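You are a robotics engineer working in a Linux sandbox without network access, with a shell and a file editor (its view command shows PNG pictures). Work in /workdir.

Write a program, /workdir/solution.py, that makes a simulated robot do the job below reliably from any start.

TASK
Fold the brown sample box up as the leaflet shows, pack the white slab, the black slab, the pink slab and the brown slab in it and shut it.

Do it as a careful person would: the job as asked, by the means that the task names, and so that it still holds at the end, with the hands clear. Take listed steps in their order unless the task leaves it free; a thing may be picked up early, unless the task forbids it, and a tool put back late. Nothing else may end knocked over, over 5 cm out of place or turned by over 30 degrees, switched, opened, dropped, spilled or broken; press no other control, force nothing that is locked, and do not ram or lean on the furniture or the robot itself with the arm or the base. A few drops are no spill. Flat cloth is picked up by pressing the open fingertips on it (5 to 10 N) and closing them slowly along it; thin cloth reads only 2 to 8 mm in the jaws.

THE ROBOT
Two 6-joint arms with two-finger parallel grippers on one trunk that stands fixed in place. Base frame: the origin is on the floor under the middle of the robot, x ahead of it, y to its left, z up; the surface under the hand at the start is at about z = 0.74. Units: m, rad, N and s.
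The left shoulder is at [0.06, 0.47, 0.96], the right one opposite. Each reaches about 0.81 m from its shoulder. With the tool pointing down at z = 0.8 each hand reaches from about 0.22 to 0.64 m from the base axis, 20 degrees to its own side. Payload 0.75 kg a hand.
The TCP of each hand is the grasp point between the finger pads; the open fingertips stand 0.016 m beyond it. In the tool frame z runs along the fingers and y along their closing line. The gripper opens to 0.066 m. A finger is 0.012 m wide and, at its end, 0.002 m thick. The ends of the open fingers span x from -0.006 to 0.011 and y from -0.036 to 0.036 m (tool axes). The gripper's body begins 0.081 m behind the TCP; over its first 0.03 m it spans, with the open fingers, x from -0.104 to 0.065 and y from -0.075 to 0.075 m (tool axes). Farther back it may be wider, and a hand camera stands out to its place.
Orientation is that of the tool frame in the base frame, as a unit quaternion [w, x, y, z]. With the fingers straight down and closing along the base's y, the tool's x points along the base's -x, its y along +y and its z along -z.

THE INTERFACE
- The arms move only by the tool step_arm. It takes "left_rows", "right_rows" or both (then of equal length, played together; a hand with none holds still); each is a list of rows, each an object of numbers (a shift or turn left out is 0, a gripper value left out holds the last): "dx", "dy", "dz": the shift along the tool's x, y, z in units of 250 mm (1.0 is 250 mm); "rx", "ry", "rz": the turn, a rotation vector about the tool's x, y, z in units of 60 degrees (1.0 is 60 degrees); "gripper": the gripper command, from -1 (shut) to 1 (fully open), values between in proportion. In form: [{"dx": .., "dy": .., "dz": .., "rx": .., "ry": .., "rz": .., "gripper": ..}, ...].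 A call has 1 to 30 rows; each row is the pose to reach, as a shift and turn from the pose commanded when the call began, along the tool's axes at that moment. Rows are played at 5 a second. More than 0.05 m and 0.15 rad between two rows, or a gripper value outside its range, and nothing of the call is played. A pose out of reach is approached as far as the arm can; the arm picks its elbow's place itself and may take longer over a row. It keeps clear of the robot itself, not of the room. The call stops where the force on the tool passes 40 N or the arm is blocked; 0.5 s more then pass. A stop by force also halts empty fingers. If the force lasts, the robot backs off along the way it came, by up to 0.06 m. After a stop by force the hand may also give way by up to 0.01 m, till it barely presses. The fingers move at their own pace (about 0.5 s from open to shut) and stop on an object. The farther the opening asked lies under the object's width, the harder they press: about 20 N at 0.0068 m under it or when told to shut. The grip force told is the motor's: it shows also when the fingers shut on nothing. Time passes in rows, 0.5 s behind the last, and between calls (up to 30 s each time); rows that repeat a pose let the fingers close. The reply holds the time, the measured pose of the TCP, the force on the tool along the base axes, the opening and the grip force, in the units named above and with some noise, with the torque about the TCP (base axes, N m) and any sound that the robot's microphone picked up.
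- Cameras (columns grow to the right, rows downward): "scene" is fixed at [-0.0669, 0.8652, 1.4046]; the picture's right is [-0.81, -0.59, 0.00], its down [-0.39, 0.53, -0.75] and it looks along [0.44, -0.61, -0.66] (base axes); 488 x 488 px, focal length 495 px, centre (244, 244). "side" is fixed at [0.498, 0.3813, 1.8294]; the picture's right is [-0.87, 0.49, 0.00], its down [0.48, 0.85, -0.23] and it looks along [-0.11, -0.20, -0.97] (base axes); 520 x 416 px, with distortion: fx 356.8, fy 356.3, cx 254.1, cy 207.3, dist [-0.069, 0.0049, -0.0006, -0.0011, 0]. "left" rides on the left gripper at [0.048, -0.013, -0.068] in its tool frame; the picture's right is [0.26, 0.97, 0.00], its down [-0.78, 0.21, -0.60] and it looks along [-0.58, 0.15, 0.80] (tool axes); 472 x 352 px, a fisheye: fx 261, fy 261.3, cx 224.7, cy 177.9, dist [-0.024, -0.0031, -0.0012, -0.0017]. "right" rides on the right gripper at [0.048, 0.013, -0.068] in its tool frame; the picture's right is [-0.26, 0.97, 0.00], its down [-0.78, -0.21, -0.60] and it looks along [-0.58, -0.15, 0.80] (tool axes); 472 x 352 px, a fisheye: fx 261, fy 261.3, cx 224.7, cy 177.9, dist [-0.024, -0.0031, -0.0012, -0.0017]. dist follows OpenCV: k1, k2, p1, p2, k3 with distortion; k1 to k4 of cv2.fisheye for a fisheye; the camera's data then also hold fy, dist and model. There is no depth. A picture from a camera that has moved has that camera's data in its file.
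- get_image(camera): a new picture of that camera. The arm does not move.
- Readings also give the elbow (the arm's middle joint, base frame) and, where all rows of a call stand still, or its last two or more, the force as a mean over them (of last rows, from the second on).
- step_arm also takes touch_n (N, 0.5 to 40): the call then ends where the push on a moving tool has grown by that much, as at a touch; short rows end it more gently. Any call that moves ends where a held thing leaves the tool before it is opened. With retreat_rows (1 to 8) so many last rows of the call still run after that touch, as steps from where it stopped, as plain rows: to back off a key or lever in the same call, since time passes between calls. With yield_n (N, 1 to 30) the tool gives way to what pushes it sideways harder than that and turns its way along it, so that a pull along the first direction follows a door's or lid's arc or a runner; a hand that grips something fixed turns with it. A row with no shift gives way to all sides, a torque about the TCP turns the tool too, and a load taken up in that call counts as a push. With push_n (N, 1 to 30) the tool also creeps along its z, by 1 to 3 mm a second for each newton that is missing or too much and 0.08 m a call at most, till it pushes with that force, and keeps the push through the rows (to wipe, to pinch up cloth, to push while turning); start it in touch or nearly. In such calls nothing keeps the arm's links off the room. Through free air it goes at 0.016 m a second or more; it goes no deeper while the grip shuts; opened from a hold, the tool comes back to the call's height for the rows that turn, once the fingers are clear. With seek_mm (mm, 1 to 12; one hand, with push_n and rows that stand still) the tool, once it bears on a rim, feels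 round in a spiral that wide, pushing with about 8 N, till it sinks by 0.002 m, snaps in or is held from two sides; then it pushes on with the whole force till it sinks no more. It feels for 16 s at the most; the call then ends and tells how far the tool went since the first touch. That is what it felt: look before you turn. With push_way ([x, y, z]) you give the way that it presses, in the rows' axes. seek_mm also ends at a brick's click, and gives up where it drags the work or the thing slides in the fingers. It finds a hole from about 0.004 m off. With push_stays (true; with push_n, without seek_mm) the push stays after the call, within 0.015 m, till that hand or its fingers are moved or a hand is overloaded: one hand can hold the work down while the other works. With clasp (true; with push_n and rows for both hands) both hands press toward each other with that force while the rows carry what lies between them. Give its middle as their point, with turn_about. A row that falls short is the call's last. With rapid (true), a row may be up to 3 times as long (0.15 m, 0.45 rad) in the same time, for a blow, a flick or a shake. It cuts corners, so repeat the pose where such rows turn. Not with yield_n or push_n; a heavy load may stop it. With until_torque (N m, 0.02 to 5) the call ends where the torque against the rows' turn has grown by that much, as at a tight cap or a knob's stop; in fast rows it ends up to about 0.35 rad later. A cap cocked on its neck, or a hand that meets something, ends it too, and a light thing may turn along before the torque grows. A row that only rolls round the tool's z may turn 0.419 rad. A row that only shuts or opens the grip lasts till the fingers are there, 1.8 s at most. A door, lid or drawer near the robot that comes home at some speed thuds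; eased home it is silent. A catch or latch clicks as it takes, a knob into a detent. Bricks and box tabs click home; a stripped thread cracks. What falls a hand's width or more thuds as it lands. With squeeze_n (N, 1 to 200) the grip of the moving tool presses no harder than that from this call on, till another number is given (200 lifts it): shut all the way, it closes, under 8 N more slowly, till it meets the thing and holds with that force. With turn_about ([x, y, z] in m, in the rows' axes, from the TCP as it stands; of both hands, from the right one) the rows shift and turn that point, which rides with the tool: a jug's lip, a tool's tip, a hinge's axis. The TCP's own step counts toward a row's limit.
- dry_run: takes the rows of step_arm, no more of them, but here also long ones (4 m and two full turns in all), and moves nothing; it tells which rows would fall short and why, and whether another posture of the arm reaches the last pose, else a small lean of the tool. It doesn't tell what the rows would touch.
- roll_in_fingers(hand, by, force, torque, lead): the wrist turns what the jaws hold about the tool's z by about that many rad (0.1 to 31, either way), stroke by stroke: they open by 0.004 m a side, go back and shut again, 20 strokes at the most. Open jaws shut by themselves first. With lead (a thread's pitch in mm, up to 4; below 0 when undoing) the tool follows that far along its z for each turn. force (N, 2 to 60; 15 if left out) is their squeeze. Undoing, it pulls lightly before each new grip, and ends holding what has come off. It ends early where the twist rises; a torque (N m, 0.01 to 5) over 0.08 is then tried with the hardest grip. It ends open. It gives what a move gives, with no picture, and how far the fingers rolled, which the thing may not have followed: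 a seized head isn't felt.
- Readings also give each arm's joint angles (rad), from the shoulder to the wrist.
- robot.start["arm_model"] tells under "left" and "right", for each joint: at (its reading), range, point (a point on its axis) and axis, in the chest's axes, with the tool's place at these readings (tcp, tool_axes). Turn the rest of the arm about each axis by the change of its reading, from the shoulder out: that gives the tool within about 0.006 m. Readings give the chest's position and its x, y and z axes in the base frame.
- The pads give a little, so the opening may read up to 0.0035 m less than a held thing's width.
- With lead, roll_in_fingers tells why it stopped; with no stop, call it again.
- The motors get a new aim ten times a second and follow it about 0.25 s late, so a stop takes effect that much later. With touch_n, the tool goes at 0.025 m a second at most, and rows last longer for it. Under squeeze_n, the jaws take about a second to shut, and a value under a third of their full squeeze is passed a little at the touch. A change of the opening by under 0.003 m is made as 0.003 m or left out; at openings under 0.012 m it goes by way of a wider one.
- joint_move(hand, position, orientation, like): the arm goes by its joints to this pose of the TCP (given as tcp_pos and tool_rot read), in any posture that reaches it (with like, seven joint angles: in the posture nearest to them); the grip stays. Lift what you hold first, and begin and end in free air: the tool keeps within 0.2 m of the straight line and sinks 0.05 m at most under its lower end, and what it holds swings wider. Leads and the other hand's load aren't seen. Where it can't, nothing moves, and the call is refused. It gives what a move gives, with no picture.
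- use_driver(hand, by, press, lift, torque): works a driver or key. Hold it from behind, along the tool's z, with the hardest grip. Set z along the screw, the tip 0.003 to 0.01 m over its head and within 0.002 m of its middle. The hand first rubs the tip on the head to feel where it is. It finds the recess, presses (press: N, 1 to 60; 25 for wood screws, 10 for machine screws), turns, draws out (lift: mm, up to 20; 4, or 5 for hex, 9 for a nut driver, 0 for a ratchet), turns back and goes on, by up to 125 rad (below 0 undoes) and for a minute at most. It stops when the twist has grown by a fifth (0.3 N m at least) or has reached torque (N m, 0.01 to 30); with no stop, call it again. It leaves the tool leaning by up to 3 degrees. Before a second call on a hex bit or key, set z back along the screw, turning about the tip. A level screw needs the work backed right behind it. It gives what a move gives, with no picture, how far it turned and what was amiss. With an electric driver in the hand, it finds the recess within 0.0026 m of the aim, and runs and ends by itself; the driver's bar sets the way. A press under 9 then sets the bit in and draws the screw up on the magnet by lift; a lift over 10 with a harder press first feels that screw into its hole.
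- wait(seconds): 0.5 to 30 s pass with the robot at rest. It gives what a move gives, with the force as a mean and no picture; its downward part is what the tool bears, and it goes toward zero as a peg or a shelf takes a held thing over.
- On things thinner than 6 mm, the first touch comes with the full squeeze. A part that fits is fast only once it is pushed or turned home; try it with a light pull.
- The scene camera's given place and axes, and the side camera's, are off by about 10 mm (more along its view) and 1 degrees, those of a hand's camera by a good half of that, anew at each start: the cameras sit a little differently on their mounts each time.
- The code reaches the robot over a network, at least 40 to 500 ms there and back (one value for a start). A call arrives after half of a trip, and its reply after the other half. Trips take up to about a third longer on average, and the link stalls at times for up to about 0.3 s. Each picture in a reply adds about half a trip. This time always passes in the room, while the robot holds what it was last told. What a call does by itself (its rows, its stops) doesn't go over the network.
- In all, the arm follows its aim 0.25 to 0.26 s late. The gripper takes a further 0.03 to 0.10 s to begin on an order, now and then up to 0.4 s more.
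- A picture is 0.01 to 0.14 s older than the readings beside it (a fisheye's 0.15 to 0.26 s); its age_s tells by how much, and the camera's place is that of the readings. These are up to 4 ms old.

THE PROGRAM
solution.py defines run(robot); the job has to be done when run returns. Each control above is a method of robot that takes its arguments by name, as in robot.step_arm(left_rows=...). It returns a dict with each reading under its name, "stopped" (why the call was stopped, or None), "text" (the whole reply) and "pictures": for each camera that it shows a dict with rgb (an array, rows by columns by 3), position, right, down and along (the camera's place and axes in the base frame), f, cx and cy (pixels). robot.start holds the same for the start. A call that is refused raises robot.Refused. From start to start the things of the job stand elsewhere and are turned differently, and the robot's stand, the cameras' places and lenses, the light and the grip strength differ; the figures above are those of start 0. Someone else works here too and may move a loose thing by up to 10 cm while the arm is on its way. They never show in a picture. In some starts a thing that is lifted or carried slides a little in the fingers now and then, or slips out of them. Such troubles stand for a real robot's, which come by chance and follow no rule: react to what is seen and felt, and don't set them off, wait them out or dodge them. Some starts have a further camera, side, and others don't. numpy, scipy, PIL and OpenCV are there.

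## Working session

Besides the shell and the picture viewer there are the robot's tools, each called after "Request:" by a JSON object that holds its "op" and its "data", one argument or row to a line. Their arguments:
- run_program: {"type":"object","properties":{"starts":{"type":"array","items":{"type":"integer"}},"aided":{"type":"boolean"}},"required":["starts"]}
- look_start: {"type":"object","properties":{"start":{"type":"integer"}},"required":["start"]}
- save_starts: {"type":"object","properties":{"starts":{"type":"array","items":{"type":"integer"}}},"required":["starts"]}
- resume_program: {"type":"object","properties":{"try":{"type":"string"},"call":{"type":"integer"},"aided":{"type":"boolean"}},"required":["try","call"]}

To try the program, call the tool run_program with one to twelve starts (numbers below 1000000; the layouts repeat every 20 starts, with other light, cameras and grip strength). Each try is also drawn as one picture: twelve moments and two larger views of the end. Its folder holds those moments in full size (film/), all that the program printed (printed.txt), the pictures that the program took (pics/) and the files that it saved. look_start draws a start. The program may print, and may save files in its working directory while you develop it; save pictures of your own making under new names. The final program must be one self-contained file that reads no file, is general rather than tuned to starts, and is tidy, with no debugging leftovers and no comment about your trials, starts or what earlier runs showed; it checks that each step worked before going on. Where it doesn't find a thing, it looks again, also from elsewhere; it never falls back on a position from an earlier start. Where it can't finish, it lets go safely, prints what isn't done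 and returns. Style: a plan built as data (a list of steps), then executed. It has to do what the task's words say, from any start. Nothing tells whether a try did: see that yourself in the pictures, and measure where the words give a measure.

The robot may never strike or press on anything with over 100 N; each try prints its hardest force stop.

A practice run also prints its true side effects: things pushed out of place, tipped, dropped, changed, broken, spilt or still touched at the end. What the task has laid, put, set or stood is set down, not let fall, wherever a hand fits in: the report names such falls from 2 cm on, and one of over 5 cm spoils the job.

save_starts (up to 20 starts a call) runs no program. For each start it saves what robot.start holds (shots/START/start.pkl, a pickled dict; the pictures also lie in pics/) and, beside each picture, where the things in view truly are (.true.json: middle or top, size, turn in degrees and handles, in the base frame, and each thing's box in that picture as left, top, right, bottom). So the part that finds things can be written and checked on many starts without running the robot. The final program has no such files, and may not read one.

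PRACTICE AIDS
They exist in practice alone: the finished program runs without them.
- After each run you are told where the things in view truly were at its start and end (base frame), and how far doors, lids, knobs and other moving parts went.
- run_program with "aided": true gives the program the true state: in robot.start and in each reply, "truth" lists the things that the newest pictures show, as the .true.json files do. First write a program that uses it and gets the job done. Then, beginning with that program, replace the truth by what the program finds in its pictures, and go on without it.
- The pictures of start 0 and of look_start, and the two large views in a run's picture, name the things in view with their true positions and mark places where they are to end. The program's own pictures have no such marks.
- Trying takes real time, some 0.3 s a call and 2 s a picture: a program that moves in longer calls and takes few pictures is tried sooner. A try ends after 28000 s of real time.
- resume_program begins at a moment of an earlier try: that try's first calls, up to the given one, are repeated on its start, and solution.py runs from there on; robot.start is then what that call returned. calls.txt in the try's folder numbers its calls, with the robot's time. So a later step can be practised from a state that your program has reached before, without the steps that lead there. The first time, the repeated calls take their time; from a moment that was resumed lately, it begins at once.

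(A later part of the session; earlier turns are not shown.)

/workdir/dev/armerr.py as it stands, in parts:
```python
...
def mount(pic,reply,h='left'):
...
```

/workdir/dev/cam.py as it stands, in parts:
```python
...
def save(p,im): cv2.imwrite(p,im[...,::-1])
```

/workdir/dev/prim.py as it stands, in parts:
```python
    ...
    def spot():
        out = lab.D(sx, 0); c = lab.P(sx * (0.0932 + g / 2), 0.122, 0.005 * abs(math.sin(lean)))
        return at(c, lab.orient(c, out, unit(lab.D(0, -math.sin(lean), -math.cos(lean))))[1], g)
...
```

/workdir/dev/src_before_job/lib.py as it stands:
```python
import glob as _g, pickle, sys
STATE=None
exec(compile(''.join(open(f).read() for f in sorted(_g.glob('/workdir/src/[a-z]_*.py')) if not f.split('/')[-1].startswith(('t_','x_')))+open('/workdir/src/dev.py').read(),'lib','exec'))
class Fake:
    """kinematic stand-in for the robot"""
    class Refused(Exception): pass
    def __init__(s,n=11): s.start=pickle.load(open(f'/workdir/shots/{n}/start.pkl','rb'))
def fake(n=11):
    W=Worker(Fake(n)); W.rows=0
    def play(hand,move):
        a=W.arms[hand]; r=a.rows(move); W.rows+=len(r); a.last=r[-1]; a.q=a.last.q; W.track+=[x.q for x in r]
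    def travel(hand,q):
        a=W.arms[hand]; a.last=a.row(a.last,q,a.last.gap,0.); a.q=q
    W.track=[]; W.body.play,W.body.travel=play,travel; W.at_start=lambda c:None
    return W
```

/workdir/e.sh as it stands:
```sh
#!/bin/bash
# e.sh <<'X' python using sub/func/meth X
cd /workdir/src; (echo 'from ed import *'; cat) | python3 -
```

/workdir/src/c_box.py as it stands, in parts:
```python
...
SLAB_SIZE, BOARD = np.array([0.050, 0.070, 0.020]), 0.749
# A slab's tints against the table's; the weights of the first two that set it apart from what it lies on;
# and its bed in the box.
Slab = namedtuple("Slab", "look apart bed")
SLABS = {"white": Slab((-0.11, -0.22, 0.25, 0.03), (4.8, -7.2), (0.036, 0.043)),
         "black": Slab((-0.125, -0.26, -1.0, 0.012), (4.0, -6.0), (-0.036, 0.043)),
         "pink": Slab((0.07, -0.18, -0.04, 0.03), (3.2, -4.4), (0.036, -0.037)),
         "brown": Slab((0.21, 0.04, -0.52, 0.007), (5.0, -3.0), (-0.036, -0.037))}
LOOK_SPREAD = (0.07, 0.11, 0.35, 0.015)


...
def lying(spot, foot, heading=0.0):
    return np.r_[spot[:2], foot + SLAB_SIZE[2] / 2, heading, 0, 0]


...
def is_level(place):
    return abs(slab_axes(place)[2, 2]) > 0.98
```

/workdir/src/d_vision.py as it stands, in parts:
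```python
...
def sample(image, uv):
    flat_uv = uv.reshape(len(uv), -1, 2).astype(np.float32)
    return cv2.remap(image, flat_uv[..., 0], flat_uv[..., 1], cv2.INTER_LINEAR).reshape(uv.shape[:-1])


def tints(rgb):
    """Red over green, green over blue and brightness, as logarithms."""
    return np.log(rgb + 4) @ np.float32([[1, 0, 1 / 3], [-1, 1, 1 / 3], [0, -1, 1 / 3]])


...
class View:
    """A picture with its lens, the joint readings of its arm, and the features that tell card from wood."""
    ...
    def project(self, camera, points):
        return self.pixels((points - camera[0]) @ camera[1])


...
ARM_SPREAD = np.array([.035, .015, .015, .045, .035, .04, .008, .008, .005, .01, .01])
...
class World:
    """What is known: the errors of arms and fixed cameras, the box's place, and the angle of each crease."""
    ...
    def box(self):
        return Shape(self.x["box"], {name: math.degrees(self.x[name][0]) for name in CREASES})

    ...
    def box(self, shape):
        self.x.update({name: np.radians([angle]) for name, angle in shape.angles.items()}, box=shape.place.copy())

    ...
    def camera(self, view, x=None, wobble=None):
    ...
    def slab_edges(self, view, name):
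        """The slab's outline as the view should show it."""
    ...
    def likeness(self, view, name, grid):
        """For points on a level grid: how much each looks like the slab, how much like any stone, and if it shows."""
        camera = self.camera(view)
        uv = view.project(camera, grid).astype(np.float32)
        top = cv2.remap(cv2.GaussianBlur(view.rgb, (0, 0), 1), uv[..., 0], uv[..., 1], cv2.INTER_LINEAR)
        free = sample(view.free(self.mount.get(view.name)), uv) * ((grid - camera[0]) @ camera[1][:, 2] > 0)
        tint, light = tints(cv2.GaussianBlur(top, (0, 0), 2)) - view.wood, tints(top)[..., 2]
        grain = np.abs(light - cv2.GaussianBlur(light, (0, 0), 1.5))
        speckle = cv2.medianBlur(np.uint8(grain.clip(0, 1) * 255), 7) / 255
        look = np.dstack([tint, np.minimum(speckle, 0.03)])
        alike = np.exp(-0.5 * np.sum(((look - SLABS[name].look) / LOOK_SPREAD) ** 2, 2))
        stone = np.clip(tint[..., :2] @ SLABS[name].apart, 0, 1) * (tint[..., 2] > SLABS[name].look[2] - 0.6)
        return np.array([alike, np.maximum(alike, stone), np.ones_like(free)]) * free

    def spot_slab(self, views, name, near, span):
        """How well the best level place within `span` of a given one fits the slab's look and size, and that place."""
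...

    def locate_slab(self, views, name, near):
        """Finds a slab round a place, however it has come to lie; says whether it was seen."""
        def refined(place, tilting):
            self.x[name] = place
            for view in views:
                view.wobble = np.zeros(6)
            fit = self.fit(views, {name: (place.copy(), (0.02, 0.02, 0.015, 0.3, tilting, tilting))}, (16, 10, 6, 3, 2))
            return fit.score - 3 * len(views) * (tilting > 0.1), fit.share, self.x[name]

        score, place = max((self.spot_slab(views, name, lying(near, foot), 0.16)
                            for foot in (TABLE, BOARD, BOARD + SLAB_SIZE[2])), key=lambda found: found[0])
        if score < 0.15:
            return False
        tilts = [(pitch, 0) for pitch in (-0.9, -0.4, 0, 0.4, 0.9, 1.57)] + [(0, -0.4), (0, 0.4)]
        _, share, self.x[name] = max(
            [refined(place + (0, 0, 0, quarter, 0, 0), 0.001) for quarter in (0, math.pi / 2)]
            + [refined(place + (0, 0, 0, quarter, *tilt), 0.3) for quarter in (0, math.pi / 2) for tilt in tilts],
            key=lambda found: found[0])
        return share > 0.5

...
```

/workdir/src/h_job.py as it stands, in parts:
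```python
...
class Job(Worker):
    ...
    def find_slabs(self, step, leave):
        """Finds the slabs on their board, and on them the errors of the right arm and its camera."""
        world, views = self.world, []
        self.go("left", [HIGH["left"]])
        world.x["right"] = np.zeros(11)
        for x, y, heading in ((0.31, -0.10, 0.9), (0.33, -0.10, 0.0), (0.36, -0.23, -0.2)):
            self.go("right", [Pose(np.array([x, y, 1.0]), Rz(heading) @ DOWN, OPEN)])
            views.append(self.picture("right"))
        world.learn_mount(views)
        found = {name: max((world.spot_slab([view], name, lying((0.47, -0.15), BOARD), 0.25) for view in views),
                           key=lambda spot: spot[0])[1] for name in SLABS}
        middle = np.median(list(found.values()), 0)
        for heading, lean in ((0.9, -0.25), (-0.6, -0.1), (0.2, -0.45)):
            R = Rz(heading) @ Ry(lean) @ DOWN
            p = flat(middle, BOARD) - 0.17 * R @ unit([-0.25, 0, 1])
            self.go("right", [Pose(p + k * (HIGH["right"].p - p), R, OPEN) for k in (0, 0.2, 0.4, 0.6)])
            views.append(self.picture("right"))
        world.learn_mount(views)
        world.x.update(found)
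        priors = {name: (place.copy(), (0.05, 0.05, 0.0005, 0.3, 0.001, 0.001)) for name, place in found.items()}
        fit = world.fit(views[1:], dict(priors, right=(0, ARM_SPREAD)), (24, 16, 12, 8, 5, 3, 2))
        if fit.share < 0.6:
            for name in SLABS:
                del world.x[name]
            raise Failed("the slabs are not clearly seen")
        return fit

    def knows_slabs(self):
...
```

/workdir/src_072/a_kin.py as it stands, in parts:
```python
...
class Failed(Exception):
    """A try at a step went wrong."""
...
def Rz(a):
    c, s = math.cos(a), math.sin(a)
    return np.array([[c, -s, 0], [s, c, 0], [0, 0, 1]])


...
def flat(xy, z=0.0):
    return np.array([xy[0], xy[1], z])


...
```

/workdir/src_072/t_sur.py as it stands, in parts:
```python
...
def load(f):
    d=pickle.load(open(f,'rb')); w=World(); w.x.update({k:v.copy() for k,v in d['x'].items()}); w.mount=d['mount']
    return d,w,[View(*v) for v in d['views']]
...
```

```bash
cd /workdir; grep -n -A6 "find the slabs" runs/080_start23/log.txt; for s in 30 28; do echo "--- $s"; grep -n -i "brown" runs/080_start$s/log.txt | tail; done; grep -h " est .* true" runs/080_*/log.txt | grep -v "see#\|seek#"; cat src/t_look.py src/t_see3.py src/lib.py
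```

```text
244:== find the slabs (mark 550, 1484 s)
245-   white est [478.6 -90.1 759.3 -39.9   0.   -0. ] true [481. -88. 759.] y-40 t0
246-   black est [ 548.3 -150.2  758.8  -44.7   -0.     0. ] true [ 548. -148.  759.] y-45 t0
247-   pink est [548.8 -10.9 759.  -43.1   0.   -0. ] true [551. -10. 759.] y-43 t0
248-   brown est [ 302.  -355.1  758.9  -98.5   -0.    -0. ] true [618. -69. 759.] y-38 t0
249-== fetch the white slab (mark 570, 1514 s)
250-  survey#51 q0.90  d[0 1 0]  | box 380,245 y2 
--- 30
243:   brown est [ 378.2 -130.7  759.1  -64.2    0.    -0. ] true [ 376. -134.  759.] y116 t0
271:== fetch the brown slab (mark 720, 1699 s)
273:  see#73 right brown est [ 378.9 -130.5  761.6  -63.9    0.    -0. ] true [ 376. -133.  759.] y116 t0 q1.00 | box 393,250 y2 
274:  see#74 right brown est [312.8  80.4 757.5  -0.1   0.   -0. ] true [312.  75. 750.] y-180 t0 q1.00 | box 393,250 y2 
275:== pack the brown slab (mark 745, 1734 s)
277:  see#76 left brown est [291.9  66.5 746.5   0.    0.   -0. ] true [312.  75. 750.] y-180 t0 q1.00 | box 393,250 y2 
278:  see#77 left brown est [291.7  66.7 746.4  -1.    0.   -0. ] true [312.  75. 750.] y-180 t0 q1.00 | box 393,250 y2 
279:  see#78 left brown est [340.7 205.1 753.    0.3   0.    0. ] true [358. 215. 753.] y-179 t0 q0.63 | box 393,250 y2 
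280:  seek#79 brown est [340.7 205.1 753.    0.3   0.    0. ] true [358. 215. 753.] y-179 t0 | box 393,250 y2 
--- 28
266:== fetch the brown slab (mark 703, 1626 s)
268:  see#71 right brown est [439.   11.  759.1  81.7  -0.    0. ] true [335.  -6. 755.] y147 t8 q0.00 | box 387,242 y2 
269:  seek#72 brown est [346.3  -8.5 754.9 -32.5   0.   -0. ] true [335.  -6. 755.] y147 t8 | box 387,242 y2 
270:  FAILED the brown slab is not where it should be
271:== fetch the brown slab (mark 730, 1656 s)
273:  see#74 right brown est [346.6  -7.4 755.9 -32.8  -0.   -0. ] true [335.  -6. 755.] y147 t8 q0.98 | box 387,242 y2 
274:  see#75 right brown est [309.2  78.3 752.5   1.6   0.   -0. ] true [298.  80. 750.] y-178 t0 q1.00 | box 387,242 y2 
275:== pack the brown slab (mark 757, 1689 s)
277:  see#77 left brown est [294.3  78.6 749.6   1.7   0.   -0. ] true [298.  80. 750.] y-178 t0 q1.00 | box 387,242 y2 
278:  see#78 left brown est [348.9 206.8 754.7   1.    0.   -0. ] true [353. 206. 753.] y-177 t0 q0.83 | box 387,242 y2 
   white est [492.9 -56.6 759.   29.    0.   -0. ] true [488. -65. 759.] y-152 t0
   black est [411.9 -98.8 759.4  24.4  -0.   -0. ] true [ 407. -104.  759.] y-157 t0
   pink est [ 541.8 -151.2  759.    26.7    0.     0. ] true [ 534. -159.  759.] y-155 t0
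   brown est [ 461.1 -193.7  758.6   31.5    0.     0. ] true [ 453. -199.  759.] y-150 t0
   white est [ 351.9 -195.3  759.3    1.4   -0.     0. ] true [ 346. -196.  759.] y1 t0
   black est [ 446.4 -195.4  758.3   -3.6    0.     0. ] true [ 436. -198.  759.] y-4 t0
   pink est [352.3 -89.4 759.5  -1.3   0.    0. ] true [348. -91. 759.] y-2 t0
   brown est [444.4 -88.2 759.    3.9   0.    0. ] true [438. -93. 759.] y3 t0
   white est [478.6 -90.1 759.3 -39.9   0.   -0. ] true [481. -88. 759.] y-40 t0
   black est [ 548.3 -150.2  758.8  -44.7   -0.     0. ] true [ 548. -148.  759.] y-45 t0
   pink est [548.8 -10.9 759.  -43.1   0.   -0. ] true [551. -10. 759.] y-43 t0
   brown est [ 302.  -355.1  758.9  -98.5   -0.    -0. ] true [618. -69. 759.] y-38 t0
   white est [ 469.9 -194.7  759.    66.6   -0.     0. ] true [ 469. -196.  759.] y67 t0
   black est [ 513.3 -112.2  758.8   63.3    0.     0. ] true [ 507. -115.  759.] y62 t0
   pink est [ 373.7 -149.7  759.1   63.7   -0.     0. ] true [ 374. -152.  759.] y64 t0
   brown est [412.8 -66.7 759.1  68.9   0.    0. ] true [412. -70. 759.] y69 t0
   white est [ 522.5 -101.7  759.3   78.9   -0.     0. ] true [510. -96. 759.] y80 t0
   black est [548.8 -10.1 758.7  80.    0.    0. ] true [529.  -8. 759.] y75 t0
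   pink est [418.3 -78.8 758.9  76.3  -0.    0. ] true [408. -74. 759.] y77 t0
   brown est [439.   11.  759.1  81.7  -0.    0. ] true [427.  14. 759.] y82 t0
   white est [ 606.8 -140.9  759.3  -58.3    0.    -0. ] true [ 610. -147.  759.] y122 t0
   black est [563.5 -61.  758.9 -63.1  -0.   -0. ] true [565. -69. 759.] y117 t0
   pink est [ 514.6 -194.   759.1  -61.2    0.     0. ] true [ 519. -200.  759.] y119 t0
   brown est [ 469.4 -115.   758.8  -55.7   -0.    -0. ] true [ 474. -122.  759.] y124 t0
   white est [ 511.5 -175.8  759.1  -66.1    0.     0. ] true [ 507. -178.  759.] y114 t0
   black est [481.3 -90.  758.9 -70.5  -0.   -0. ] true [473. -94. 759.] y109 t0
   pink est [ 412.1 -215.7  758.9  -69.1    0.     0. ] true [ 409. -217.  759.] y111 t0
   brown est [ 378.2 -130.7  759.1  -64.2    0.    -0. ] true [ 376. -134.  759.] y116 t0
   white est [380.3 -16.7 758.9  67.8   0.   -0. ] true [387. -22. 759.] y-113 t0
   black est [ 342.4 -100.1  759.    63.3   -0.     0. ] true [ 349. -104.  759.] y-118 t0
   pink est [477.1 -60.7 759.3  64.9  -0.   -0. ] true [482. -67. 759.] y-116 t0
   brown est [ 440.5 -143.9  758.8   70.     0.    -0. ] true [ 444. -149.  759.] y-111 t0
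   white est [ 475.  -185.8  759.1   66.5   -0.    -0. ] true [ 476. -190.  759.] y-114 t0
   black est [ 437.1 -269.1  759.2   61.7    0.     0. ] true [ 436. -271.  759.] y-119 t0
   pink est [ 571.2 -231.4  759.2   64.2   -0.    -0. ] true [ 570. -236.  759.] y-117 t0
   brown est [ 533.4 -313.9  758.6   68.9    0.    -0. ] true [ 531. -317.  759.] y-112 t0
   white est [ 453.6 -189.1  759.3   -5.4   -0.    -0. ] true [ 448. -189.  759.] y-6 t0
   black est [ 549.9 -200.8  758.3  -10.6    0.     0. ] true [ 537. -202.  759.] y-11 t0
   pink est [467.2 -83.8 759.3  -8.3   0.    0. ] true [463. -85. 759.] y-9 t0
   brown est [559.7 -94.2 759.1  -3.5   0.    0. ] true [552. -98. 759.] y-4 t0
   white est [ 503.9 -166.3  759.3  -52.4    0.     0. ] true [ 503. -168.  759.] y-53 t0
   black est [ 559.4 -239.6  758.7  -57.2   -0.     0. ] true [ 555. -241.  759.] y-58 t0
   pink est [ 591.1 -104.1  759.4  -55.9   -0.     0. ] true [ 589. -107.  759.] y-56 t0
   brown est [ 645.9 -177.9  758.6  -51.2   -0.     0. ] true [ 641. -181.  759.] y-51 t0
   white est [ 491.6 -229.   759.1  -46.5    0.    -0. ] true [ 495. -228.  759.] y134 t0
   black est [ 432.2 -159.8  759.3  -51.3   -0.     0. ] true [ 436. -160.  759.] y129 t0
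   pink est [ 411.3 -299.9  759.   -49.8    0.     0. ] true [ 417. -297.  759.] y131 t0
   brown est [ 350.7 -231.1  758.7  -44.7   -0.    -0. ] true [ 357. -230.  759.] y136 t0
from lib import *
import glob, json
np.set_printoptions(precision=3)
def look(W,v,place):
    cell=.002; steps=np.arange(-.06,.06,cell); cam=W.camera(v)
    grid=np.dstack(np.meshgrid(place[0]+steps,place[1]+steps,[place[3]+.02])).astype(float)
    uv=v.project(cam,grid).astype(np.float32)
    top=cv2.remap(cv2.GaussianBlur(v.rgb,(0,0),1),uv[...,0],uv[...,1],cv2.INTER_LINEAR)
    free=sample(v.free(W.mount.get(v.name)),uv)
    tint,light=tints(cv2.GaussianBlur(top,(0,0),2))-v.wood,tints(top)[...,2]
    grain=np.abs(light-cv2.GaussianBlur(light,(0,0),1.5)); sp=cv2.medianBlur(np.uint8(grain.clip(0,1)*255),7)/255
    L=np.dstack([tint,np.minimum(sp,.03)]); loc=(grid-flat(place))@Rz(place[2])
    m=(np.abs(loc[...,0])<.021)&(np.abs(loc[...,1])<.031)&(free>.9)
    return (np.median(L[m],0),L[m].std(0)) if m.sum()>300 else None
R={k:[] for k in SLABS}
for f in sorted(glob.glob('/workdir/runs/06[3-9]*/views_*.pkl')+glob.glob('/workdir/runs/0[7-9]*/views_*.pkl')):
    d=pickle.load(open(f,'rb'))
    if d['tag'] not in('see','slabs'): continue
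    W=World(); W.x.update(d['x']); W.mount=d['mount']
    for v in [View(*v) for v in d['views']]:
        for n in [d['name']] if 'name' in d else SLABS:
            r=look(W,v,W.x[n])
            if r: R[n].append(r)
for k in R:
    a=np.array([r[0] for r in R[k]]); print('close',k,len(a),a.mean(0),a.min(0),a.max(0),np.mean([r[1] for r in R[k]],0))
R={k:[] for k in SLABS}
for n in range(20):
    s=pickle.load(open(f'../shots/{n}/start.pkl','rb'))
    w=World(); v=View('right',s['pictures']['right'],joints_of(s,'right'),s['right_finger_gap']); m=find_mount(v); w.mount['right']=m[:2]
    for k in SLABS:
        sc,p=w.spot_slab(v,k,(.47,-.15),.22)
        if sc>.2:
            r=look(w,v,p)
            if r: R[k].append(r)
for k in R:
    a=np.array([r[0] for r in R[k]]); print('far',k,len(a),a.mean(0),a.min(0),a.max(0),np.mean([r[1] for r in R[k]],0))
from lib import *
import glob
np.set_printoptions(precision=3)
fs=sorted(glob.glob('/workdir/runs/0[56]*/views_*.pkl'))
import random; random.seed(1); random.shuffle(fs); k=0
for f in fs:
    d=pickle.load(open(f,'rb'))
    if d['tag']!='survey' or '063' in f: continue
    W=World(); W.x.update(d['x']); W.mount=d['mount']
    v=View(*d['views'][k%3]); k+=1
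    print(f[14:26],d['title'][:22].ljust(22),' '.join('%s %.2f'%(m,W.spot_slab(v,m,W.x['box'],.16,.743)[0]) for m in SLABS))
    if k>24: break
import glob as _g, pickle, sys
STATE=None; OFFLINE=True
exec(compile(''.join(open(f).read() for f in sorted(_g.glob('/workdir/src/[a-z]_*.py')) if not f.split('/')[-1].startswith(('t_','x_')))+open('/workdir/src/dev.py').read(),'lib','exec'))
class Fake:
    """kinematic stand-in for the robot"""
    class Refused(Exception): pass
    def __init__(s,n=11): s.start=pickle.load(open(f'/workdir/shots/{n}/start.pkl','rb'))
def fake(n=11):
    W=Job(Fake(n)); W.rows=0
    def play(hand,move):
        a=W.arms[hand]; r=a.rows(move); W.rows+=len(r); a.last=r[-1]; a.q=a.last.q; W.track+=[x.q for x in r]
    def travel(hand,q):
        a=W.arms[hand]; a.last=a.row(a.last,q,a.last.gap,0.); a.q=q
    W.track=[]; W.body.play,W.body.travel=play,travel; W.at_start=lambda c:None
    return W
```

```bash
cd /workdir/src; cat > t_sheet.py <<'E'
from lib import *
import sys
from PIL import Image
def sheet(files,out='/workdir/v.png',cols=3,mark=True):
    ims=[]
    for f in files:
        d=pickle.load(open(f,'rb')); W=World(); W.x.update(d['x']); W.mount=d['mount']
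        for v in [View(*v) for v in d['views']]:
            im=np.ascontiguousarray(v.lens['rgb']).copy()
            for n in SLABS:
                if n in W.x and mark:
                    e=W.slab_edges(v,n)
                    for u in e.uv[e.use]: cv2.circle(im,tuple(int(round(a)) for a in u),1,(0,255,0),-1)
            ims.append(cv2.resize(im,(472,352)))
    while len(ims)%cols: ims.append(ims[0]*0)
    Image.fromarray(np.vstack([np.hstack(ims[i:i+cols]) for i in range(0,len(ims),cols)])).save(out)
if __name__=='__main__':
    sheet(['/workdir/runs/%s/views_%03d.pkl'%(a.split(':')[0],int(a.split(':')[1])) for a in sys.argv[1:]])
E
python3 t_sheet.py 080_start23:50; cp ../v.png ../v1.png; python3 t_sheet.py 080_start30:76 080_start30:78 080_start30:79;  sed -n 236,282p ../runs/080_start30/log.txt
```

```text
  . e[ 0 -1 -2] F[14 -4 -4] g1.9/30 | box 393,250 y2 t1 
  . e[-1  3 -2] F[-2  1 -7] g29.8 | box 393,250 y2 L=2 
  survey#49 q0.88 W+94 d[-1  0  0]  | box 393,250 y2 
== find the slabs (mark 530, 1423 s)
   white est [ 511.5 -175.8  759.1  -66.1    0.     0. ] true [ 507. -178.  759.] y114 t0
   black est [481.3 -90.  758.9 -70.5  -0.   -0. ] true [473. -94. 759.] y109 t0
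   pink est [ 412.1 -215.7  758.9  -69.1    0.     0. ] true [ 409. -217.  759.] y111 t0
   brown est [ 378.2 -130.7  759.1  -64.2    0.    -0. ] true [ 376. -134.  759.] y116 t0
== fetch the white slab (mark 550, 1450 s)
  survey#51 q0.89  d[-1  1  0] L+5 W++6 | box 393,250 y2 
  see#52 right white est [ 509.5 -175.3  765.   -66.1    0.    -0. ] true [ 507. -178.  759.] y114 t0 q1.00 | box 393,250 y2 
  see#53 right white est [310.9  81.3 758.9   0.4   0.   -0. ] true [310.  76. 750.] y-180 t0 q1.00 | box 393,250 y2 
== pack the white slab (mark 576, 1493 s)
  survey#54 q0.89  d[-1  1  0] L+6 W++8 | box 393,250 y2 
  see#55 left white est [290.   66.9 747.5   0.4   0.   -0. ] true [310.  76. 750.] y-180 t0 q1.00 | box 393,250 y2 
  see#56 left white est [289.8  68.7 748.   -0.5   0.   -0. ] true [310.  76. 750.] y-180 t0 q1.00 | box 393,250 y2 
  see#57 left white est [412.  288.2 753.   -0.4   0.   -0. ] true [428. 299. 753.] y-179 t0 q0.93 | box 393,250 y2 
== fetch the black slab (mark 604, 1536 s)
  survey#58 q0.87  d[-1  2  0] L+6 W++8 | box 393,250 y2 
  see#59 right black est [481.5 -90.4 760.4 -71.3  -0.   -0. ] true [473. -94. 759.] y109 t0 q1.00 | box 393,250 y2 
  see#60 right black est [314.3  77.1 753.7  -0.1  -0.   -0. ] true [312.  67. 750.] y-180 t0 q0.96 | box 393,250 y2 
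== pack the black slab (mark 630, 1575 s)
  survey#61 q0.87  d[-2  1 -1] L+5 W++8 | box 393,250 y2 
  see#62 left black est [292.8  55.3 744.1   0.8  -0.   -0. ] true [312.  67. 750.] y-180 t0 q1.00 | box 393,250 y2 
  see#63 left black est [292.   58.8 744.9  -0.7  -0.   -0. ] true [312.  67. 750.] y-180 t0 q1.00 | box 393,250 y2 
  see#64 left black est [343.5 288.4 750.    1.7   0.    0. ] true [358. 297. 753.] y-178 t0 q1.00 | box 393,250 y2 
== fetch the pink slab (mark 661, 1622 s)
  survey#65 q0.88  d[-2  1 -1] L+7 W++7 | box 393,250 y2 
  see#66 right pink est [ 411.7 -215.3  762.5  -69.3    0.     0. ] true [ 410. -217.  759.] y111 t0 q1.00 | box 393,250 y2 
  see#67 right pink est [314.   78.1 758.   -0.1   0.   -0. ] true [313.  73. 750.] y-180 t0 q1.00 | box 393,250 y2 
== pack the pink slab (mark 689, 1659 s)
  survey#68 q0.86  d[-1  1  0] L+6 W++7 | box 393,250 y2 
  see#69 left pink est [292.7  63.7 747.8  -0.2   0.    0. ] true [313.  73. 750.] y-180 t0 q1.00 | box 393,250 y2 
  see#70 left pink est [292.3  64.9 747.5  -1.2   0.   -0. ] true [313.  73. 750.] y-180 t0 q1.00 | box 393,250 y2 
  see#71 left pink est [412.3 207.  753.3  -0.4   0.    0. ] true [430. 217. 753.] y-179 t0 q0.93 | box 393,250 y2 
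== fetch the brown slab (mark 720, 1699 s)
  survey#72 q0.88  d[-1  1  0] B-4 L+8 W++5 | box 393,250 y2 
  see#73 right brown est [ 378.9 -130.5  761.6  -63.9    0.    -0. ] true [ 376. -133.  759.] y116 t0 q1.00 | box 393,250 y2 
  see#74 right brown est [312.8  80.4 757.5  -0.1   0.   -0. ] true [312.  75. 750.] y-180 t0 q1.00 | box 393,250 y2 
== pack the brown slab (mark 745, 1734 s)
  survey#75 q0.87  d[-1  1  0] B-4 L+7 W++6 | box 393,250 y2 
  see#76 left brown est [291.9  66.5 746.5   0.    0.   -0. ] true [312.  75. 750.] y-180 t0 q1.00 | box 393,250 y2 
  see#77 left brown est [291.7  66.7 746.4  -1.    0.   -0. ] true [312.  75. 750.] y-180 t0 q1.00 | box 393,250 y2 
  see#78 left brown est [340.7 205.1 753.    0.3   0.    0. ] true [358. 215. 753.] y-179 t0 q0.63 | box 393,250 y2 
  seek#79 brown est [340.7 205.1 753.    0.3   0.    0. ] true [358. 215. 753.] y-179 t0 | box 393,250 y2 
end | box 393,250 y2 
```

View /workdir/v1.png

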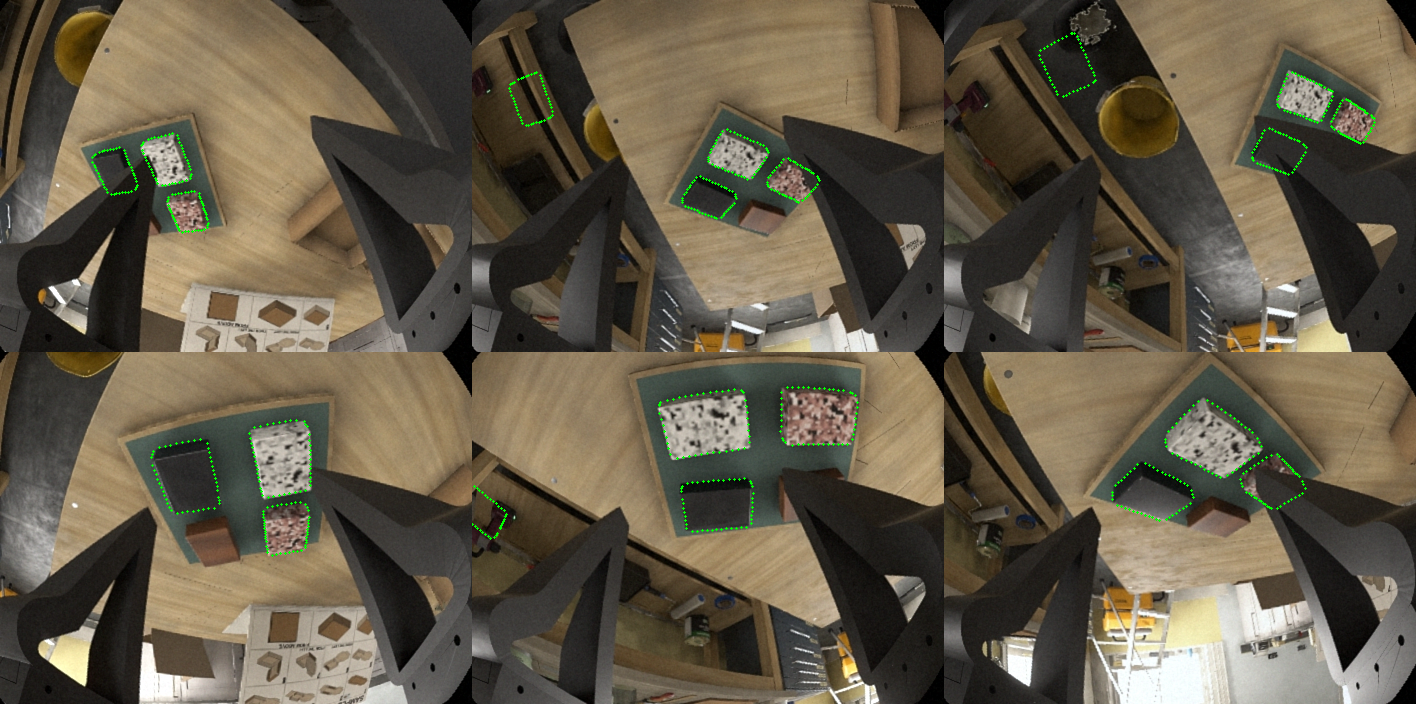

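View /workdir/v.png

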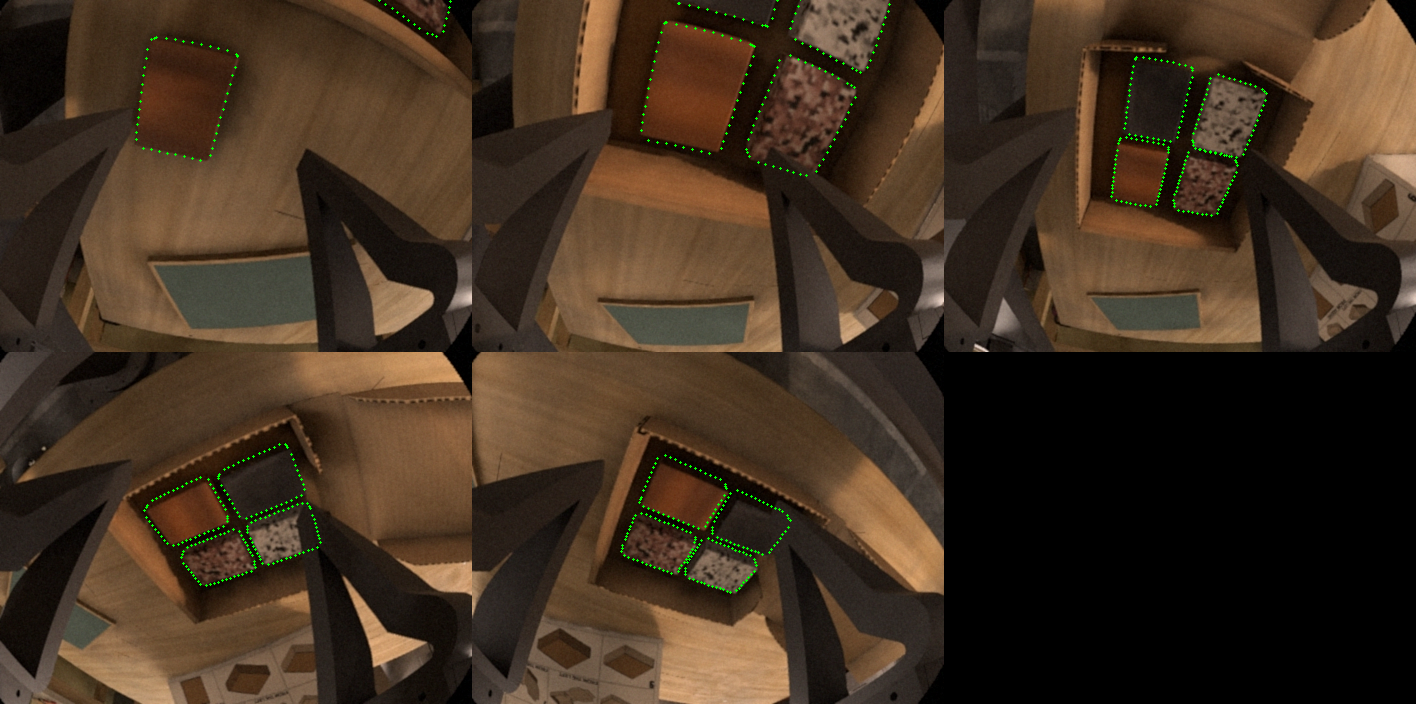

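```bash
cd /workdir/src; cat > t_look.py <<'E'
from lib import *
import glob, json
from multiprocessing import Pool
np.set_printoptions(precision=2)
def look(W,v,place):
    cell=.002; steps=np.arange(-.06,.06,cell); cam=W.camera(v)
    grid=np.dstack(np.meshgrid(place[0]+steps,place[1]+steps,[place[2]+.01])).astype(float)
    uv=v.project(cam,grid).astype(np.float32)
    top=cv2.remap(cv2.GaussianBlur(v.rgb,(0,0),1),uv[...,0],uv[...,1],cv2.INTER_LINEAR)
    free=sample(v.free(W.mount.get(v.name)),uv)
    tint,light=tints(cv2.GaussianBlur(top,(0,0),2))-v.wood,tints(top)[...,2]
    grain=np.abs(light-cv2.GaussianBlur(light,(0,0),1.5)); sp=cv2.medianBlur(np.uint8(grain.clip(0,1)*255),7)/255
    L=np.dstack([tint,np.minimum(sp,.03)*10]); loc=(grid-flat(place))@Rz(place[3])
    b=np.maximum(np.abs(loc[...,0])-.025,np.abs(loc[...,1])-.035)
    m=(b<-.004)&(free>.9); r=(b>.006)&(b<.016)&(free>.9)
    return np.r_[np.median(L[m],0),np.median(L[r],0),v.wood] if m.sum()>300 else None
def one(f):
    d=pickle.load(open(f,'rb')); out=[]
    if d['tag'] not in('see','slabs','seek'): return out
    W=World(); W.x.update(d['x']); W.mount=d['mount']
    for i,v in enumerate([View(*v) for v in d['views']]):
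        for n in [d['name']] if 'name' in d else SLABS:
            t=d['truth'].get(n+' slab')
            if len(W.x[n])!=6 or not t or math.dist(t['centre'][:2],W.x[n][:2])>.03 or not is_level(W.x[n]): continue
            r=look(W,v,W.x[n]); p=W.x[n]
            where='box' if math.dist(p[:2],W.x['box'][:2])<.09 else 'relay' if p[1]>.03 else 'far' if d['tag']=='slabs' and i<3 else 'board'
            if r is not None: out.append((n,where,f[14:],i,r))
    return out
if __name__=='__main__':
    fs=sorted(f for f in glob.glob('/workdir/runs/0[7-9]*/views_*.pkl') if f.split('/')[3][:3]>='073')
    with Pool(4) as p: R=sum(p.map(one,fs),[])
    pickle.dump(R,open('/workdir/looks.pkl','wb'))
    for k in SLABS:
        for w in ('far','board','relay','box'):
            a=np.array([r[4] for r in R if r[:2]==(k,w)])
            print(k,w,len(a),'mean',a.mean(0)[:4],'min',a.min(0)[:4],'max',a.max(0)[:4],'ring',a.mean(0)[4:8],a.std(0)[4:7])
E
nproc; time python3 t_look.py
```

```text
2
white far 43 mean [-0.11 -0.21  0.25  0.3 ] min [-0.12 -0.23  0.16  0.16] max [-0.1  -0.2   0.35  0.3 ] ring [-0.23 -0.17 -0.46  0.17] [0.05 0.02 0.13]
white board 76 mean [-0.11 -0.21  0.22  0.29] min [-0.15 -0.24  0.08  0.12] max [-0.09 -0.18  0.53  0.3 ] ring [-0.2  -0.14 -0.41  0.17] [0.09 0.05 0.17]
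white relay 43 mean [-0.11 -0.22  0.24  0.3 ] min [-0.13 -0.24  0.14  0.3 ] max [-0.09 -0.19  0.42  0.3 ] ring [ 0.01  0.01 -0.23  0.13] [0.01 0.01 0.08]
white box 17 mean [-0.12 -0.22  0.34  0.3 ] min [-0.15 -0.24 -0.09  0.3 ] max [-0.11 -0.21  0.45  0.3 ] ring [ 0.05  0.04 -0.46  0.22] [0.02 0.02 0.13]
black far 36 mean [-0.12 -0.25 -0.99  0.08] min [-0.14 -0.27 -1.16  0.04] max [-0.1  -0.23 -0.84  0.16] ring [-0.23 -0.16 -0.55  0.15] [0.06 0.03 0.16]
black board 71 mean [-0.12 -0.24 -1.02  0.11] min [-0.14 -0.29 -1.28  0.  ] max [-0.08 -0.17 -0.48  0.24] ring [-0.21 -0.14 -0.48  0.17] [0.09 0.05 0.2 ]
black relay 42 mean [-0.12 -0.27 -1.09  0.18] min [-0.15 -0.3  -1.26  0.08] max [-0.08 -0.2  -0.69  0.3 ] ring [ 0.01  0.   -0.24  0.14] [0.01 0.01 0.11]
black box 17 mean [-0.15 -0.29 -0.87  0.18] min [-0.17 -0.31 -1.01  0.16] max [-0.09 -0.24 -0.74  0.27] ring [ 0.03  0.04 -0.53  0.28] [0.02 0.02 0.09]
pink far 39 mean [ 0.07 -0.18 -0.05  0.3 ] min [ 0.05 -0.2  -0.12  0.3 ] max [ 0.08 -0.16  0.04  0.3 ] ring [-0.21 -0.17 -0.53  0.13] [0.07 0.02 0.11]
pink board 71 mean [ 0.07 -0.17 -0.06  0.3 ] min [-0.01 -0.2  -0.2   0.24] max [ 0.1  -0.15  0.24  0.3 ] ring [-0.2  -0.15 -0.49  0.15] [0.09 0.03 0.15]
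pink relay 35 mean [ 0.07 -0.18 -0.06  0.3 ] min [ 0.05 -0.21 -0.15  0.3 ] max [ 0.09 -0.16  0.17  0.3 ] ring [ 0.01  0.01 -0.27  0.13] [0.01 0.01 0.09]
pink box 17 mean [ 0.08 -0.17 -0.18  0.3 ] min [ 0.07 -0.19 -0.43  0.3 ] max [ 0.11 -0.13 -0.07  0.3 ] ring [ 0.09  0.11 -0.97  0.28] [0.02 0.04 0.14]
brown far 40 mean [ 0.2   0.02 -0.5   0.05] min [ 0.06 -0.15 -0.64  0.04] max [ 0.27  0.12 -0.17  0.12] ring [-0.2  -0.14 -0.57  0.13] [0.07 0.03 0.13]
brown board 71 mean [ 0.21  0.04 -0.55  0.07] min [-0.02 -0.2  -0.76  0.  ] max [0.28 0.17 0.07 0.12] ring [-0.15 -0.1  -0.51  0.14] [0.11 0.07 0.2 ]
brown relay 46 mean [ 0.23  0.08 -0.55  0.08] min [ 0.13 -0.06 -0.71  0.04] max [ 0.28  0.18 -0.16  0.2 ] ring [ 0.02  0.01 -0.26  0.13] [0.01 0.01 0.1 ]
brown box 19 mean [ 0.25  0.12 -0.54  0.12] min [ 0.2   0.07 -0.68  0.08] max [ 0.33  0.27 -0.46  0.2 ] ring [ 0.14  0.14 -1.24  0.3 ] [0.04 0.04 0.12]
real	0m3.839s
user	0m5.358s
sys	0m1.460s
```

```bash
cd /workdir/src; cp -r /workdir/src /workdir/src_080; cat > t_spot.py <<'E'
# margins of spot_slab: score at the true place and best score elsewhere
from lib import *
import glob, sys
from multiprocessing import Pool
np.set_printoptions(precision=2)
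def one(f):
    d=pickle.load(open(f,'rb')); out=[]
    if d['tag'] not in('see','slabs'): return out
    W=World(); W.x.update(d['x']); W.mount=d['mount']; V=[View(*v) for v in d['views']]
    for n in [d['name']] if 'name' in d else SLABS:
        t=d['truth'].get(n+' slab'); p=W.x[n]
        if len(p)!=6 or not t or t['tilt']>5: continue
        if math.dist(t['centre'][:2],p[:2])>.03:
            if d['tag']=='see': out.append((n,'absent',f[14:],W.spot_slab(V,n,p,.025)[0],0)); continue
            p=lying(t['centre'],BOARD,math.radians(t['yaw']))
        if d['tag']=='see':
            where='box' if math.dist(p[:2],W.x['box'][:2])<.09 else 'relay' if p[1]>.03 else 'board'
            out.append((n,where,f[14:],W.spot_slab(V,n,p,.025)[0],max(W.spot_slab(V,m,p,.012)[0] for m in SLABS if m!=n)))
        else:
            for tag,vs in (('fused',V[1:]),('close',V[3:])):
                s,q=W.spot_slab(vs,n,lying((.47,-.15),BOARD),.25)
                out.append((n,tag,f[14:],s if math.dist(q[:2],p[:2])<.012 else -s,0))
    return out
if __name__=='__main__':
    fs=sorted(f for f in glob.glob('/workdir/runs/0[7-9]*/views_*.pkl')+glob.glob('/workdir/runs/1*/views_*.pkl') if f.split('/')[3][:3]>='073')
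    with Pool(2) as p: R=sum(p.map(one,fs),[])
    for k in SLABS:
        for w in ('fused','close','board','relay','box','absent'):
            a=np.array([r[3:] for r in R if r[:2]==(k,w)])
            if len(a): print(k,w,len(a),'low',np.sort(a[:,0])[:4],'med %.2f'%np.median(a[:,0]),'max %.2f'%a[:,0].max(),'other',np.sort(a[:,1])[-2:])
E
time python3 t_spot.py
```

```text
white fused 16 low [0.6  0.66 0.69 0.75] med 0.83 max 0.89 other [0. 0.]
white close 16 low [0.53 0.65 0.72 0.75] med 0.83 max 0.89 other [0. 0.]
white board 19 low [0.65 0.69 0.74 0.78] med 0.87 max 0.92 other [0.03 0.03]
white relay 39 low [0.75 0.77 0.81 0.82] med 0.87 max 0.91 other [-0.01 -0.01]
white box 15 low [0.55 0.76 0.77 0.8 ] med 0.86 max 0.91 other [0.   0.04]
black fused 16 low [0.51 0.55 0.56 0.56] med 0.61 max 0.72 other [0. 0.]
black close 16 low [0.48 0.51 0.53 0.53] med 0.57 max 0.71 other [0. 0.]
black board 19 low [0.37 0.43 0.46 0.51] med 0.57 max 0.70 other [0.   0.02]
black relay 39 low [0.28 0.32 0.43 0.44] med 0.56 max 0.67 other [0.01 0.01]
black box 17 low [0.4  0.43 0.45 0.47] med 0.53 max 0.65 other [0.01 0.01]
pink fused 16 low [0.6  0.62 0.74 0.74] med 0.78 max 0.82 other [0. 0.]
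pink close 16 low [0.55 0.6  0.73 0.74] med 0.78 max 0.82 other [0. 0.]
pink board 19 low [0.72 0.74 0.74 0.76] med 0.80 max 0.83 other [0.05 0.05]
pink relay 35 low [0.63 0.7  0.71 0.73] med 0.78 max 0.81 other [0.02 0.04]
pink box 17 low [0.38 0.56 0.58 0.58] med 0.68 max 0.77 other [0.01 0.01]
brown fused 16 low [0.11 0.15 0.28 0.43] med 0.54 max 0.67 other [0. 0.]
brown close 16 low [0.16 0.23 0.35 0.42] med 0.51 max 0.67 other [0. 0.]
brown board 17 low [0.41 0.49 0.49 0.59] med 0.65 max 0.75 other [0.02 0.06]
brown relay 34 low [0.15 0.18 0.25 0.3 ] med 0.64 max 0.77 other [0.01 0.01]
brown box 15 low [-0.06  0.38  0.4   0.42] med 0.48 max 0.56 other [0. 0.]
brown absent 1 low [-0.] med -0.00 max -0.00 other [0.]
real	0m40.203s
user	1m14.923s
sys	0m2.094s
```

```bash
cd /workdir; ./e.sh <<'E'
sub('c_box.py','''# A slab's tints against the table's; the weights of the first two that set it apart from what it lies on;
# and its bed in the box.
Slab = namedtuple("Slab", "look apart bed")
SLABS = {"white": Slab((-0.11, -0.22, 0.25, 0.03), (4.8, -7.2), (0.036, 0.043)),
         "black": Slab((-0.125, -0.26, -1.0, 0.012), (4.0, -6.0), (-0.036, 0.043)),
         "pink": Slab((0.07, -0.18, -0.04, 0.03), (3.2, -4.4), (0.036, -0.037)),
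         "brown": Slab((0.21, 0.04, -0.52, 0.007), (5.0, -3.0), (-0.036, -0.037))}
LOOK_SPREAD = (0.07, 0.11, 0.35, 0.015)
''','''# A slab's looks under less or more sheen (its tints against the table's, and its speckle); the weights of the
# first two tints that set it apart from what it lies on; and its bed in the box.
Slab = namedtuple("Slab", "looks apart bed")
SLABS = {"white": Slab([(-0.11, -0.22, 0.25, 0.03)], (4.8, -7.2), (0.036, 0.043)),
         "black": Slab([(-0.13, -0.27, -1.05, 0.018), (-0.11, -0.23, -0.75, 0.008)], (4.0, -6.0), (-0.036, 0.043)),
         "pink": Slab([(0.07, -0.18, -0.1, 0.03)], (3.2, -4.4), (0.036, -0.037)),
         "brown": Slab([(0.31, 0.22, -0.58, 0.012), (0.25, 0.11, -0.58, 0.01), (0.18, 0.0, -0.5, 0.006),
                        (0.08, -0.12, -0.25, 0.004)], (5.0, -3.0), (-0.036, -0.037))}
LOOK_SPREAD = (0.06, 0.09, 0.3, 0.014)
''')
sub('d_vision.py','''        look = np.dstack([tint, np.minimum(speckle, 0.03)])
        alike = np.exp(-0.5 * np.sum(((look - SLABS[name].look) / LOOK_SPREAD) ** 2, 2))
        stone = np.clip(tint[..., :2] @ SLABS[name].apart, 0, 1) * (tint[..., 2] > SLABS[name].look[2] - 0.6)
''','''        look, (looks, apart, _) = np.dstack([tint, np.minimum(speckle, 0.03)]), SLABS[name]
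        alike = np.exp(-0.5 * np.sum(((look[:, :, None] - looks) / LOOK_SPREAD) ** 2, 3).min(2))
        stone = np.clip(tint[..., :2] @ apart, 0, 1) * (tint[..., 2] > looks[0][2] - 0.55)
''')
E
cd src; time python3 t_spot.py
```

```text
white fused 16 low [0.59 0.64 0.68 0.73] med 0.83 max 0.88 other [0. 0.]
white close 16 low [0.51 0.64 0.71 0.73] med 0.83 max 0.89 other [0. 0.]
white board 19 low [0.62 0.67 0.7  0.74] med 0.85 max 0.91 other [0.   0.01]
white relay 39 low [0.71 0.73 0.75 0.78] med 0.85 max 0.90 other [-0.02 -0.01]
white box 15 low [0.46 0.7  0.71 0.76] med 0.83 max 0.88 other [-0.    0.03]
black fused 16 low [0.49 0.54 0.54 0.55] med 0.59 max 0.73 other [0. 0.]
black close 16 low [0.47 0.52 0.52 0.54] med 0.58 max 0.75 other [0. 0.]
black board 19 low [0.39 0.47 0.49 0.51] med 0.63 max 0.74 other [0.   0.01]
black relay 39 low [0.32 0.34 0.49 0.5 ] med 0.60 max 0.68 other [0. 0.]
black box 17 low [0.41 0.42 0.44 0.47] med 0.53 max 0.61 other [0. 0.]
pink fused 16 low [0.54 0.56 0.7  0.7 ] med 0.76 max 0.80 other [0. 0.]
pink close 16 low [0.49 0.53 0.69 0.7 ] med 0.76 max 0.79 other [0. 0.]
pink board 19 low [0.6  0.61 0.63 0.7 ] med 0.77 max 0.80 other [0.13 0.13]
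pink relay 35 low [0.5  0.65 0.66 0.66] med 0.77 max 0.80 other [0.02 0.02]
pink box 17 low [0.35 0.56 0.57 0.58] med 0.64 max 0.75 other [0.08 0.09]
brown fused 16 low [0.41 0.49 0.5  0.55] med 0.65 max 0.70 other [0. 0.]
brown close 16 low [0.35 0.47 0.5  0.53] med 0.64 max 0.69 other [0. 0.]
brown board 17 low [0.64 0.64 0.68 0.69] med 0.71 max 0.76 other [0.01 0.04]
brown relay 34 low [0.5  0.51 0.51 0.51] med 0.59 max 0.68 other [-0. -0.]
brown box 15 low [0.38 0.41 0.44 0.44] med 0.46 max 0.54 other [0. 0.]
brown absent 1 low [0.] med 0.00 max 0.00 other [0.]
real	0m40.200s
user	1m15.745s
sys	0m1.215s
```

```bash
cd /workdir; ./e.sh <<'E'
sub('h_job.py','''        world.x.update(found)
        priors = {name: (place.copy(), (0.05, 0.05, 0.0005, 0.3, 0.001, 0.001)) for name, place in found.items()}
        fit = world.fit(views[1:], dict(priors, right=(0, ARM_SPREAD)), (24, 16, 12, 8, 5, 3, 2))
        if fit.share < 0.6:
            for name in SLABS:
                del world.x[name]
            raise Failed("the slabs are not clearly seen")
        return fit
''','''        world.fit_slabs(views[1:], found)
        found = {name: world.spot_slab(views[1:], name, lying(middle, BOARD), 0.22)[1] for name in SLABS}
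        if world.fit_slabs(views[1:], found).share < 0.6:
            for name in SLABS:
                del world.x[name]
            raise Failed("the slabs are not clearly seen")
''')
sub('d_vision.py','''    def locate_slab(self, views, name, near):''','''    def fit_slabs(self, views, places):
        """Fits the slabs that lie level near these places, and with them the errors of the right arm."""
        self.x.update(places)
        priors = {name: (place.copy(), (0.05, 0.05, 0.0005, 0.3, 0.001, 0.001)) for name, place in places.items()}
        return self.fit(views, dict(priors, right=(0, ARM_SPREAD)), (24, 16, 12, 8, 5, 3, 2))

    def locate_slab(self, views, name, near):''')
E
cd src; cat > t_see3.py <<'E'
from lib import *
import glob, random
from multiprocessing import Pool
np.set_printoptions(precision=2)
def neg(f):
    d=pickle.load(open(f,'rb'))
    if d['tag']!='survey' or 'slab' in d['title'] or 'lid' in d['title']: return None
    W=World(); W.x.update(d['x']); W.mount=d['mount']; V=[View(*v) for v in d['views']]
    return [W.spot_slab(V[:1],m,lying(W.x['box'],.743),.1)[0] for m in SLABS]+[W.spot_slab(V,m,lying(W.x['box'],.743),.16)[0] for m in SLABS]
def slabs(f):
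    d=pickle.load(open(f,'rb'))
    if d['tag']!='slabs': return None
    W=World(); W.x.update(d['x']); W.mount=d['mount']; V=[View(*v) for v in d['views']]; W.x['right']=np.zeros(11)
    first={name: max((W.spot_slab([view], name, lying((0.47, -0.15), BOARD), 0.25) for view in V[:3]),key=lambda spot: spot[0])[1] for name in SLABS}
    middle=np.median(list(first.values()),0); a=W.fit_slabs(V[1:],first)
    found={name: W.spot_slab(V[1:], name, lying(middle, BOARD), 0.22)[1] for name in SLABS}; b=W.fit_slabs(V[1:],found)
    T=lambda n: d['truth'][n+' slab']['centre'][:2]
    return '%s %.2f %.2f first %s final %s'%(f[14:25],a.share,b.share,[round(1e3*math.dist(first[n][:2],T(n))) for n in SLABS],[round(1e3*math.dist(W.x[n][:2],T(n))) for n in SLABS])
if __name__=='__main__':
    fs=sorted(f for f in glob.glob('/workdir/runs/0[7-9]*/views_*.pkl') if f.split('/')[3][:3]>='073')
    with Pool(2) as p:
        print('\n'.join(filter(None,p.map(slabs,fs))))
        random.seed(1); random.shuffle(fs); R=np.array([r for r in p.map(neg,fs[:120]) if r]); print(len(R),np.sort(R,0)[-3:])
E
time python3 t_see3.py
```

```text
074_start16 0.97 0.97 first [12, 12, 12, 14] final [6, 9, 5, 8]
074_start17 0.90 0.97 first [20, 264, 20, 13] final [5, 10, 3, 3]
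074_start5/ 0.95 0.95 first [5, 10, 6, 7] final [2, 9, 1, 3]
074_start6/ 0.99 0.99 first [5, 13, 7, 18] final [7, 11, 5, 9]
080_start20 0.99 0.99 first [12, 6, 11, 5] final [11, 10, 13, 12]
080_start21 0.97 0.97 first [9, 4, 9, 8] final [7, 11, 5, 9]
080_start23 0.94 0.94 first [5, 7, 8, 11] final [1, 3, 3, 4]
080_start25 0.99 0.99 first [5, 10, 7, 7] final [2, 8, 2, 3]
080_start28 0.97 0.97 first [32, 43, 22, 5] final [19, 26, 17, 18]
080_start29 0.98 0.98 first [12, 12, 8, 11] final [7, 8, 8, 9]
080_start30 0.98 0.98 first [4, 5, 4, 4] final [6, 10, 4, 5]
080_start32 0.98 0.98 first [10, 9, 19, 18] final [8, 8, 8, 6]
080_start34 0.98 0.98 first [13, 11, 16, 13] final [2, 2, 3, 3]
080_start35 0.96 0.96 first [7, 8, 5, 9] final [5, 12, 5, 9]
080_start38 0.93 0.93 first [19, 24, 24, 27] final [5, 8, 7, 9]
080_start39 0.99 0.99 first [14, 14, 13, 16] final [5, 4, 8, 7]
36 [[0.   0.   0.03 0.1  0.02 0.   0.03 0.1 ]
 [0.   0.   0.03 0.11 0.02 0.   0.03 0.1 ]
 [0.   0.   0.03 0.11 0.07 0.13 0.03 0.1 ]]
real	0m44.937s
user	1m26.542s
sys	0m0.617s
```

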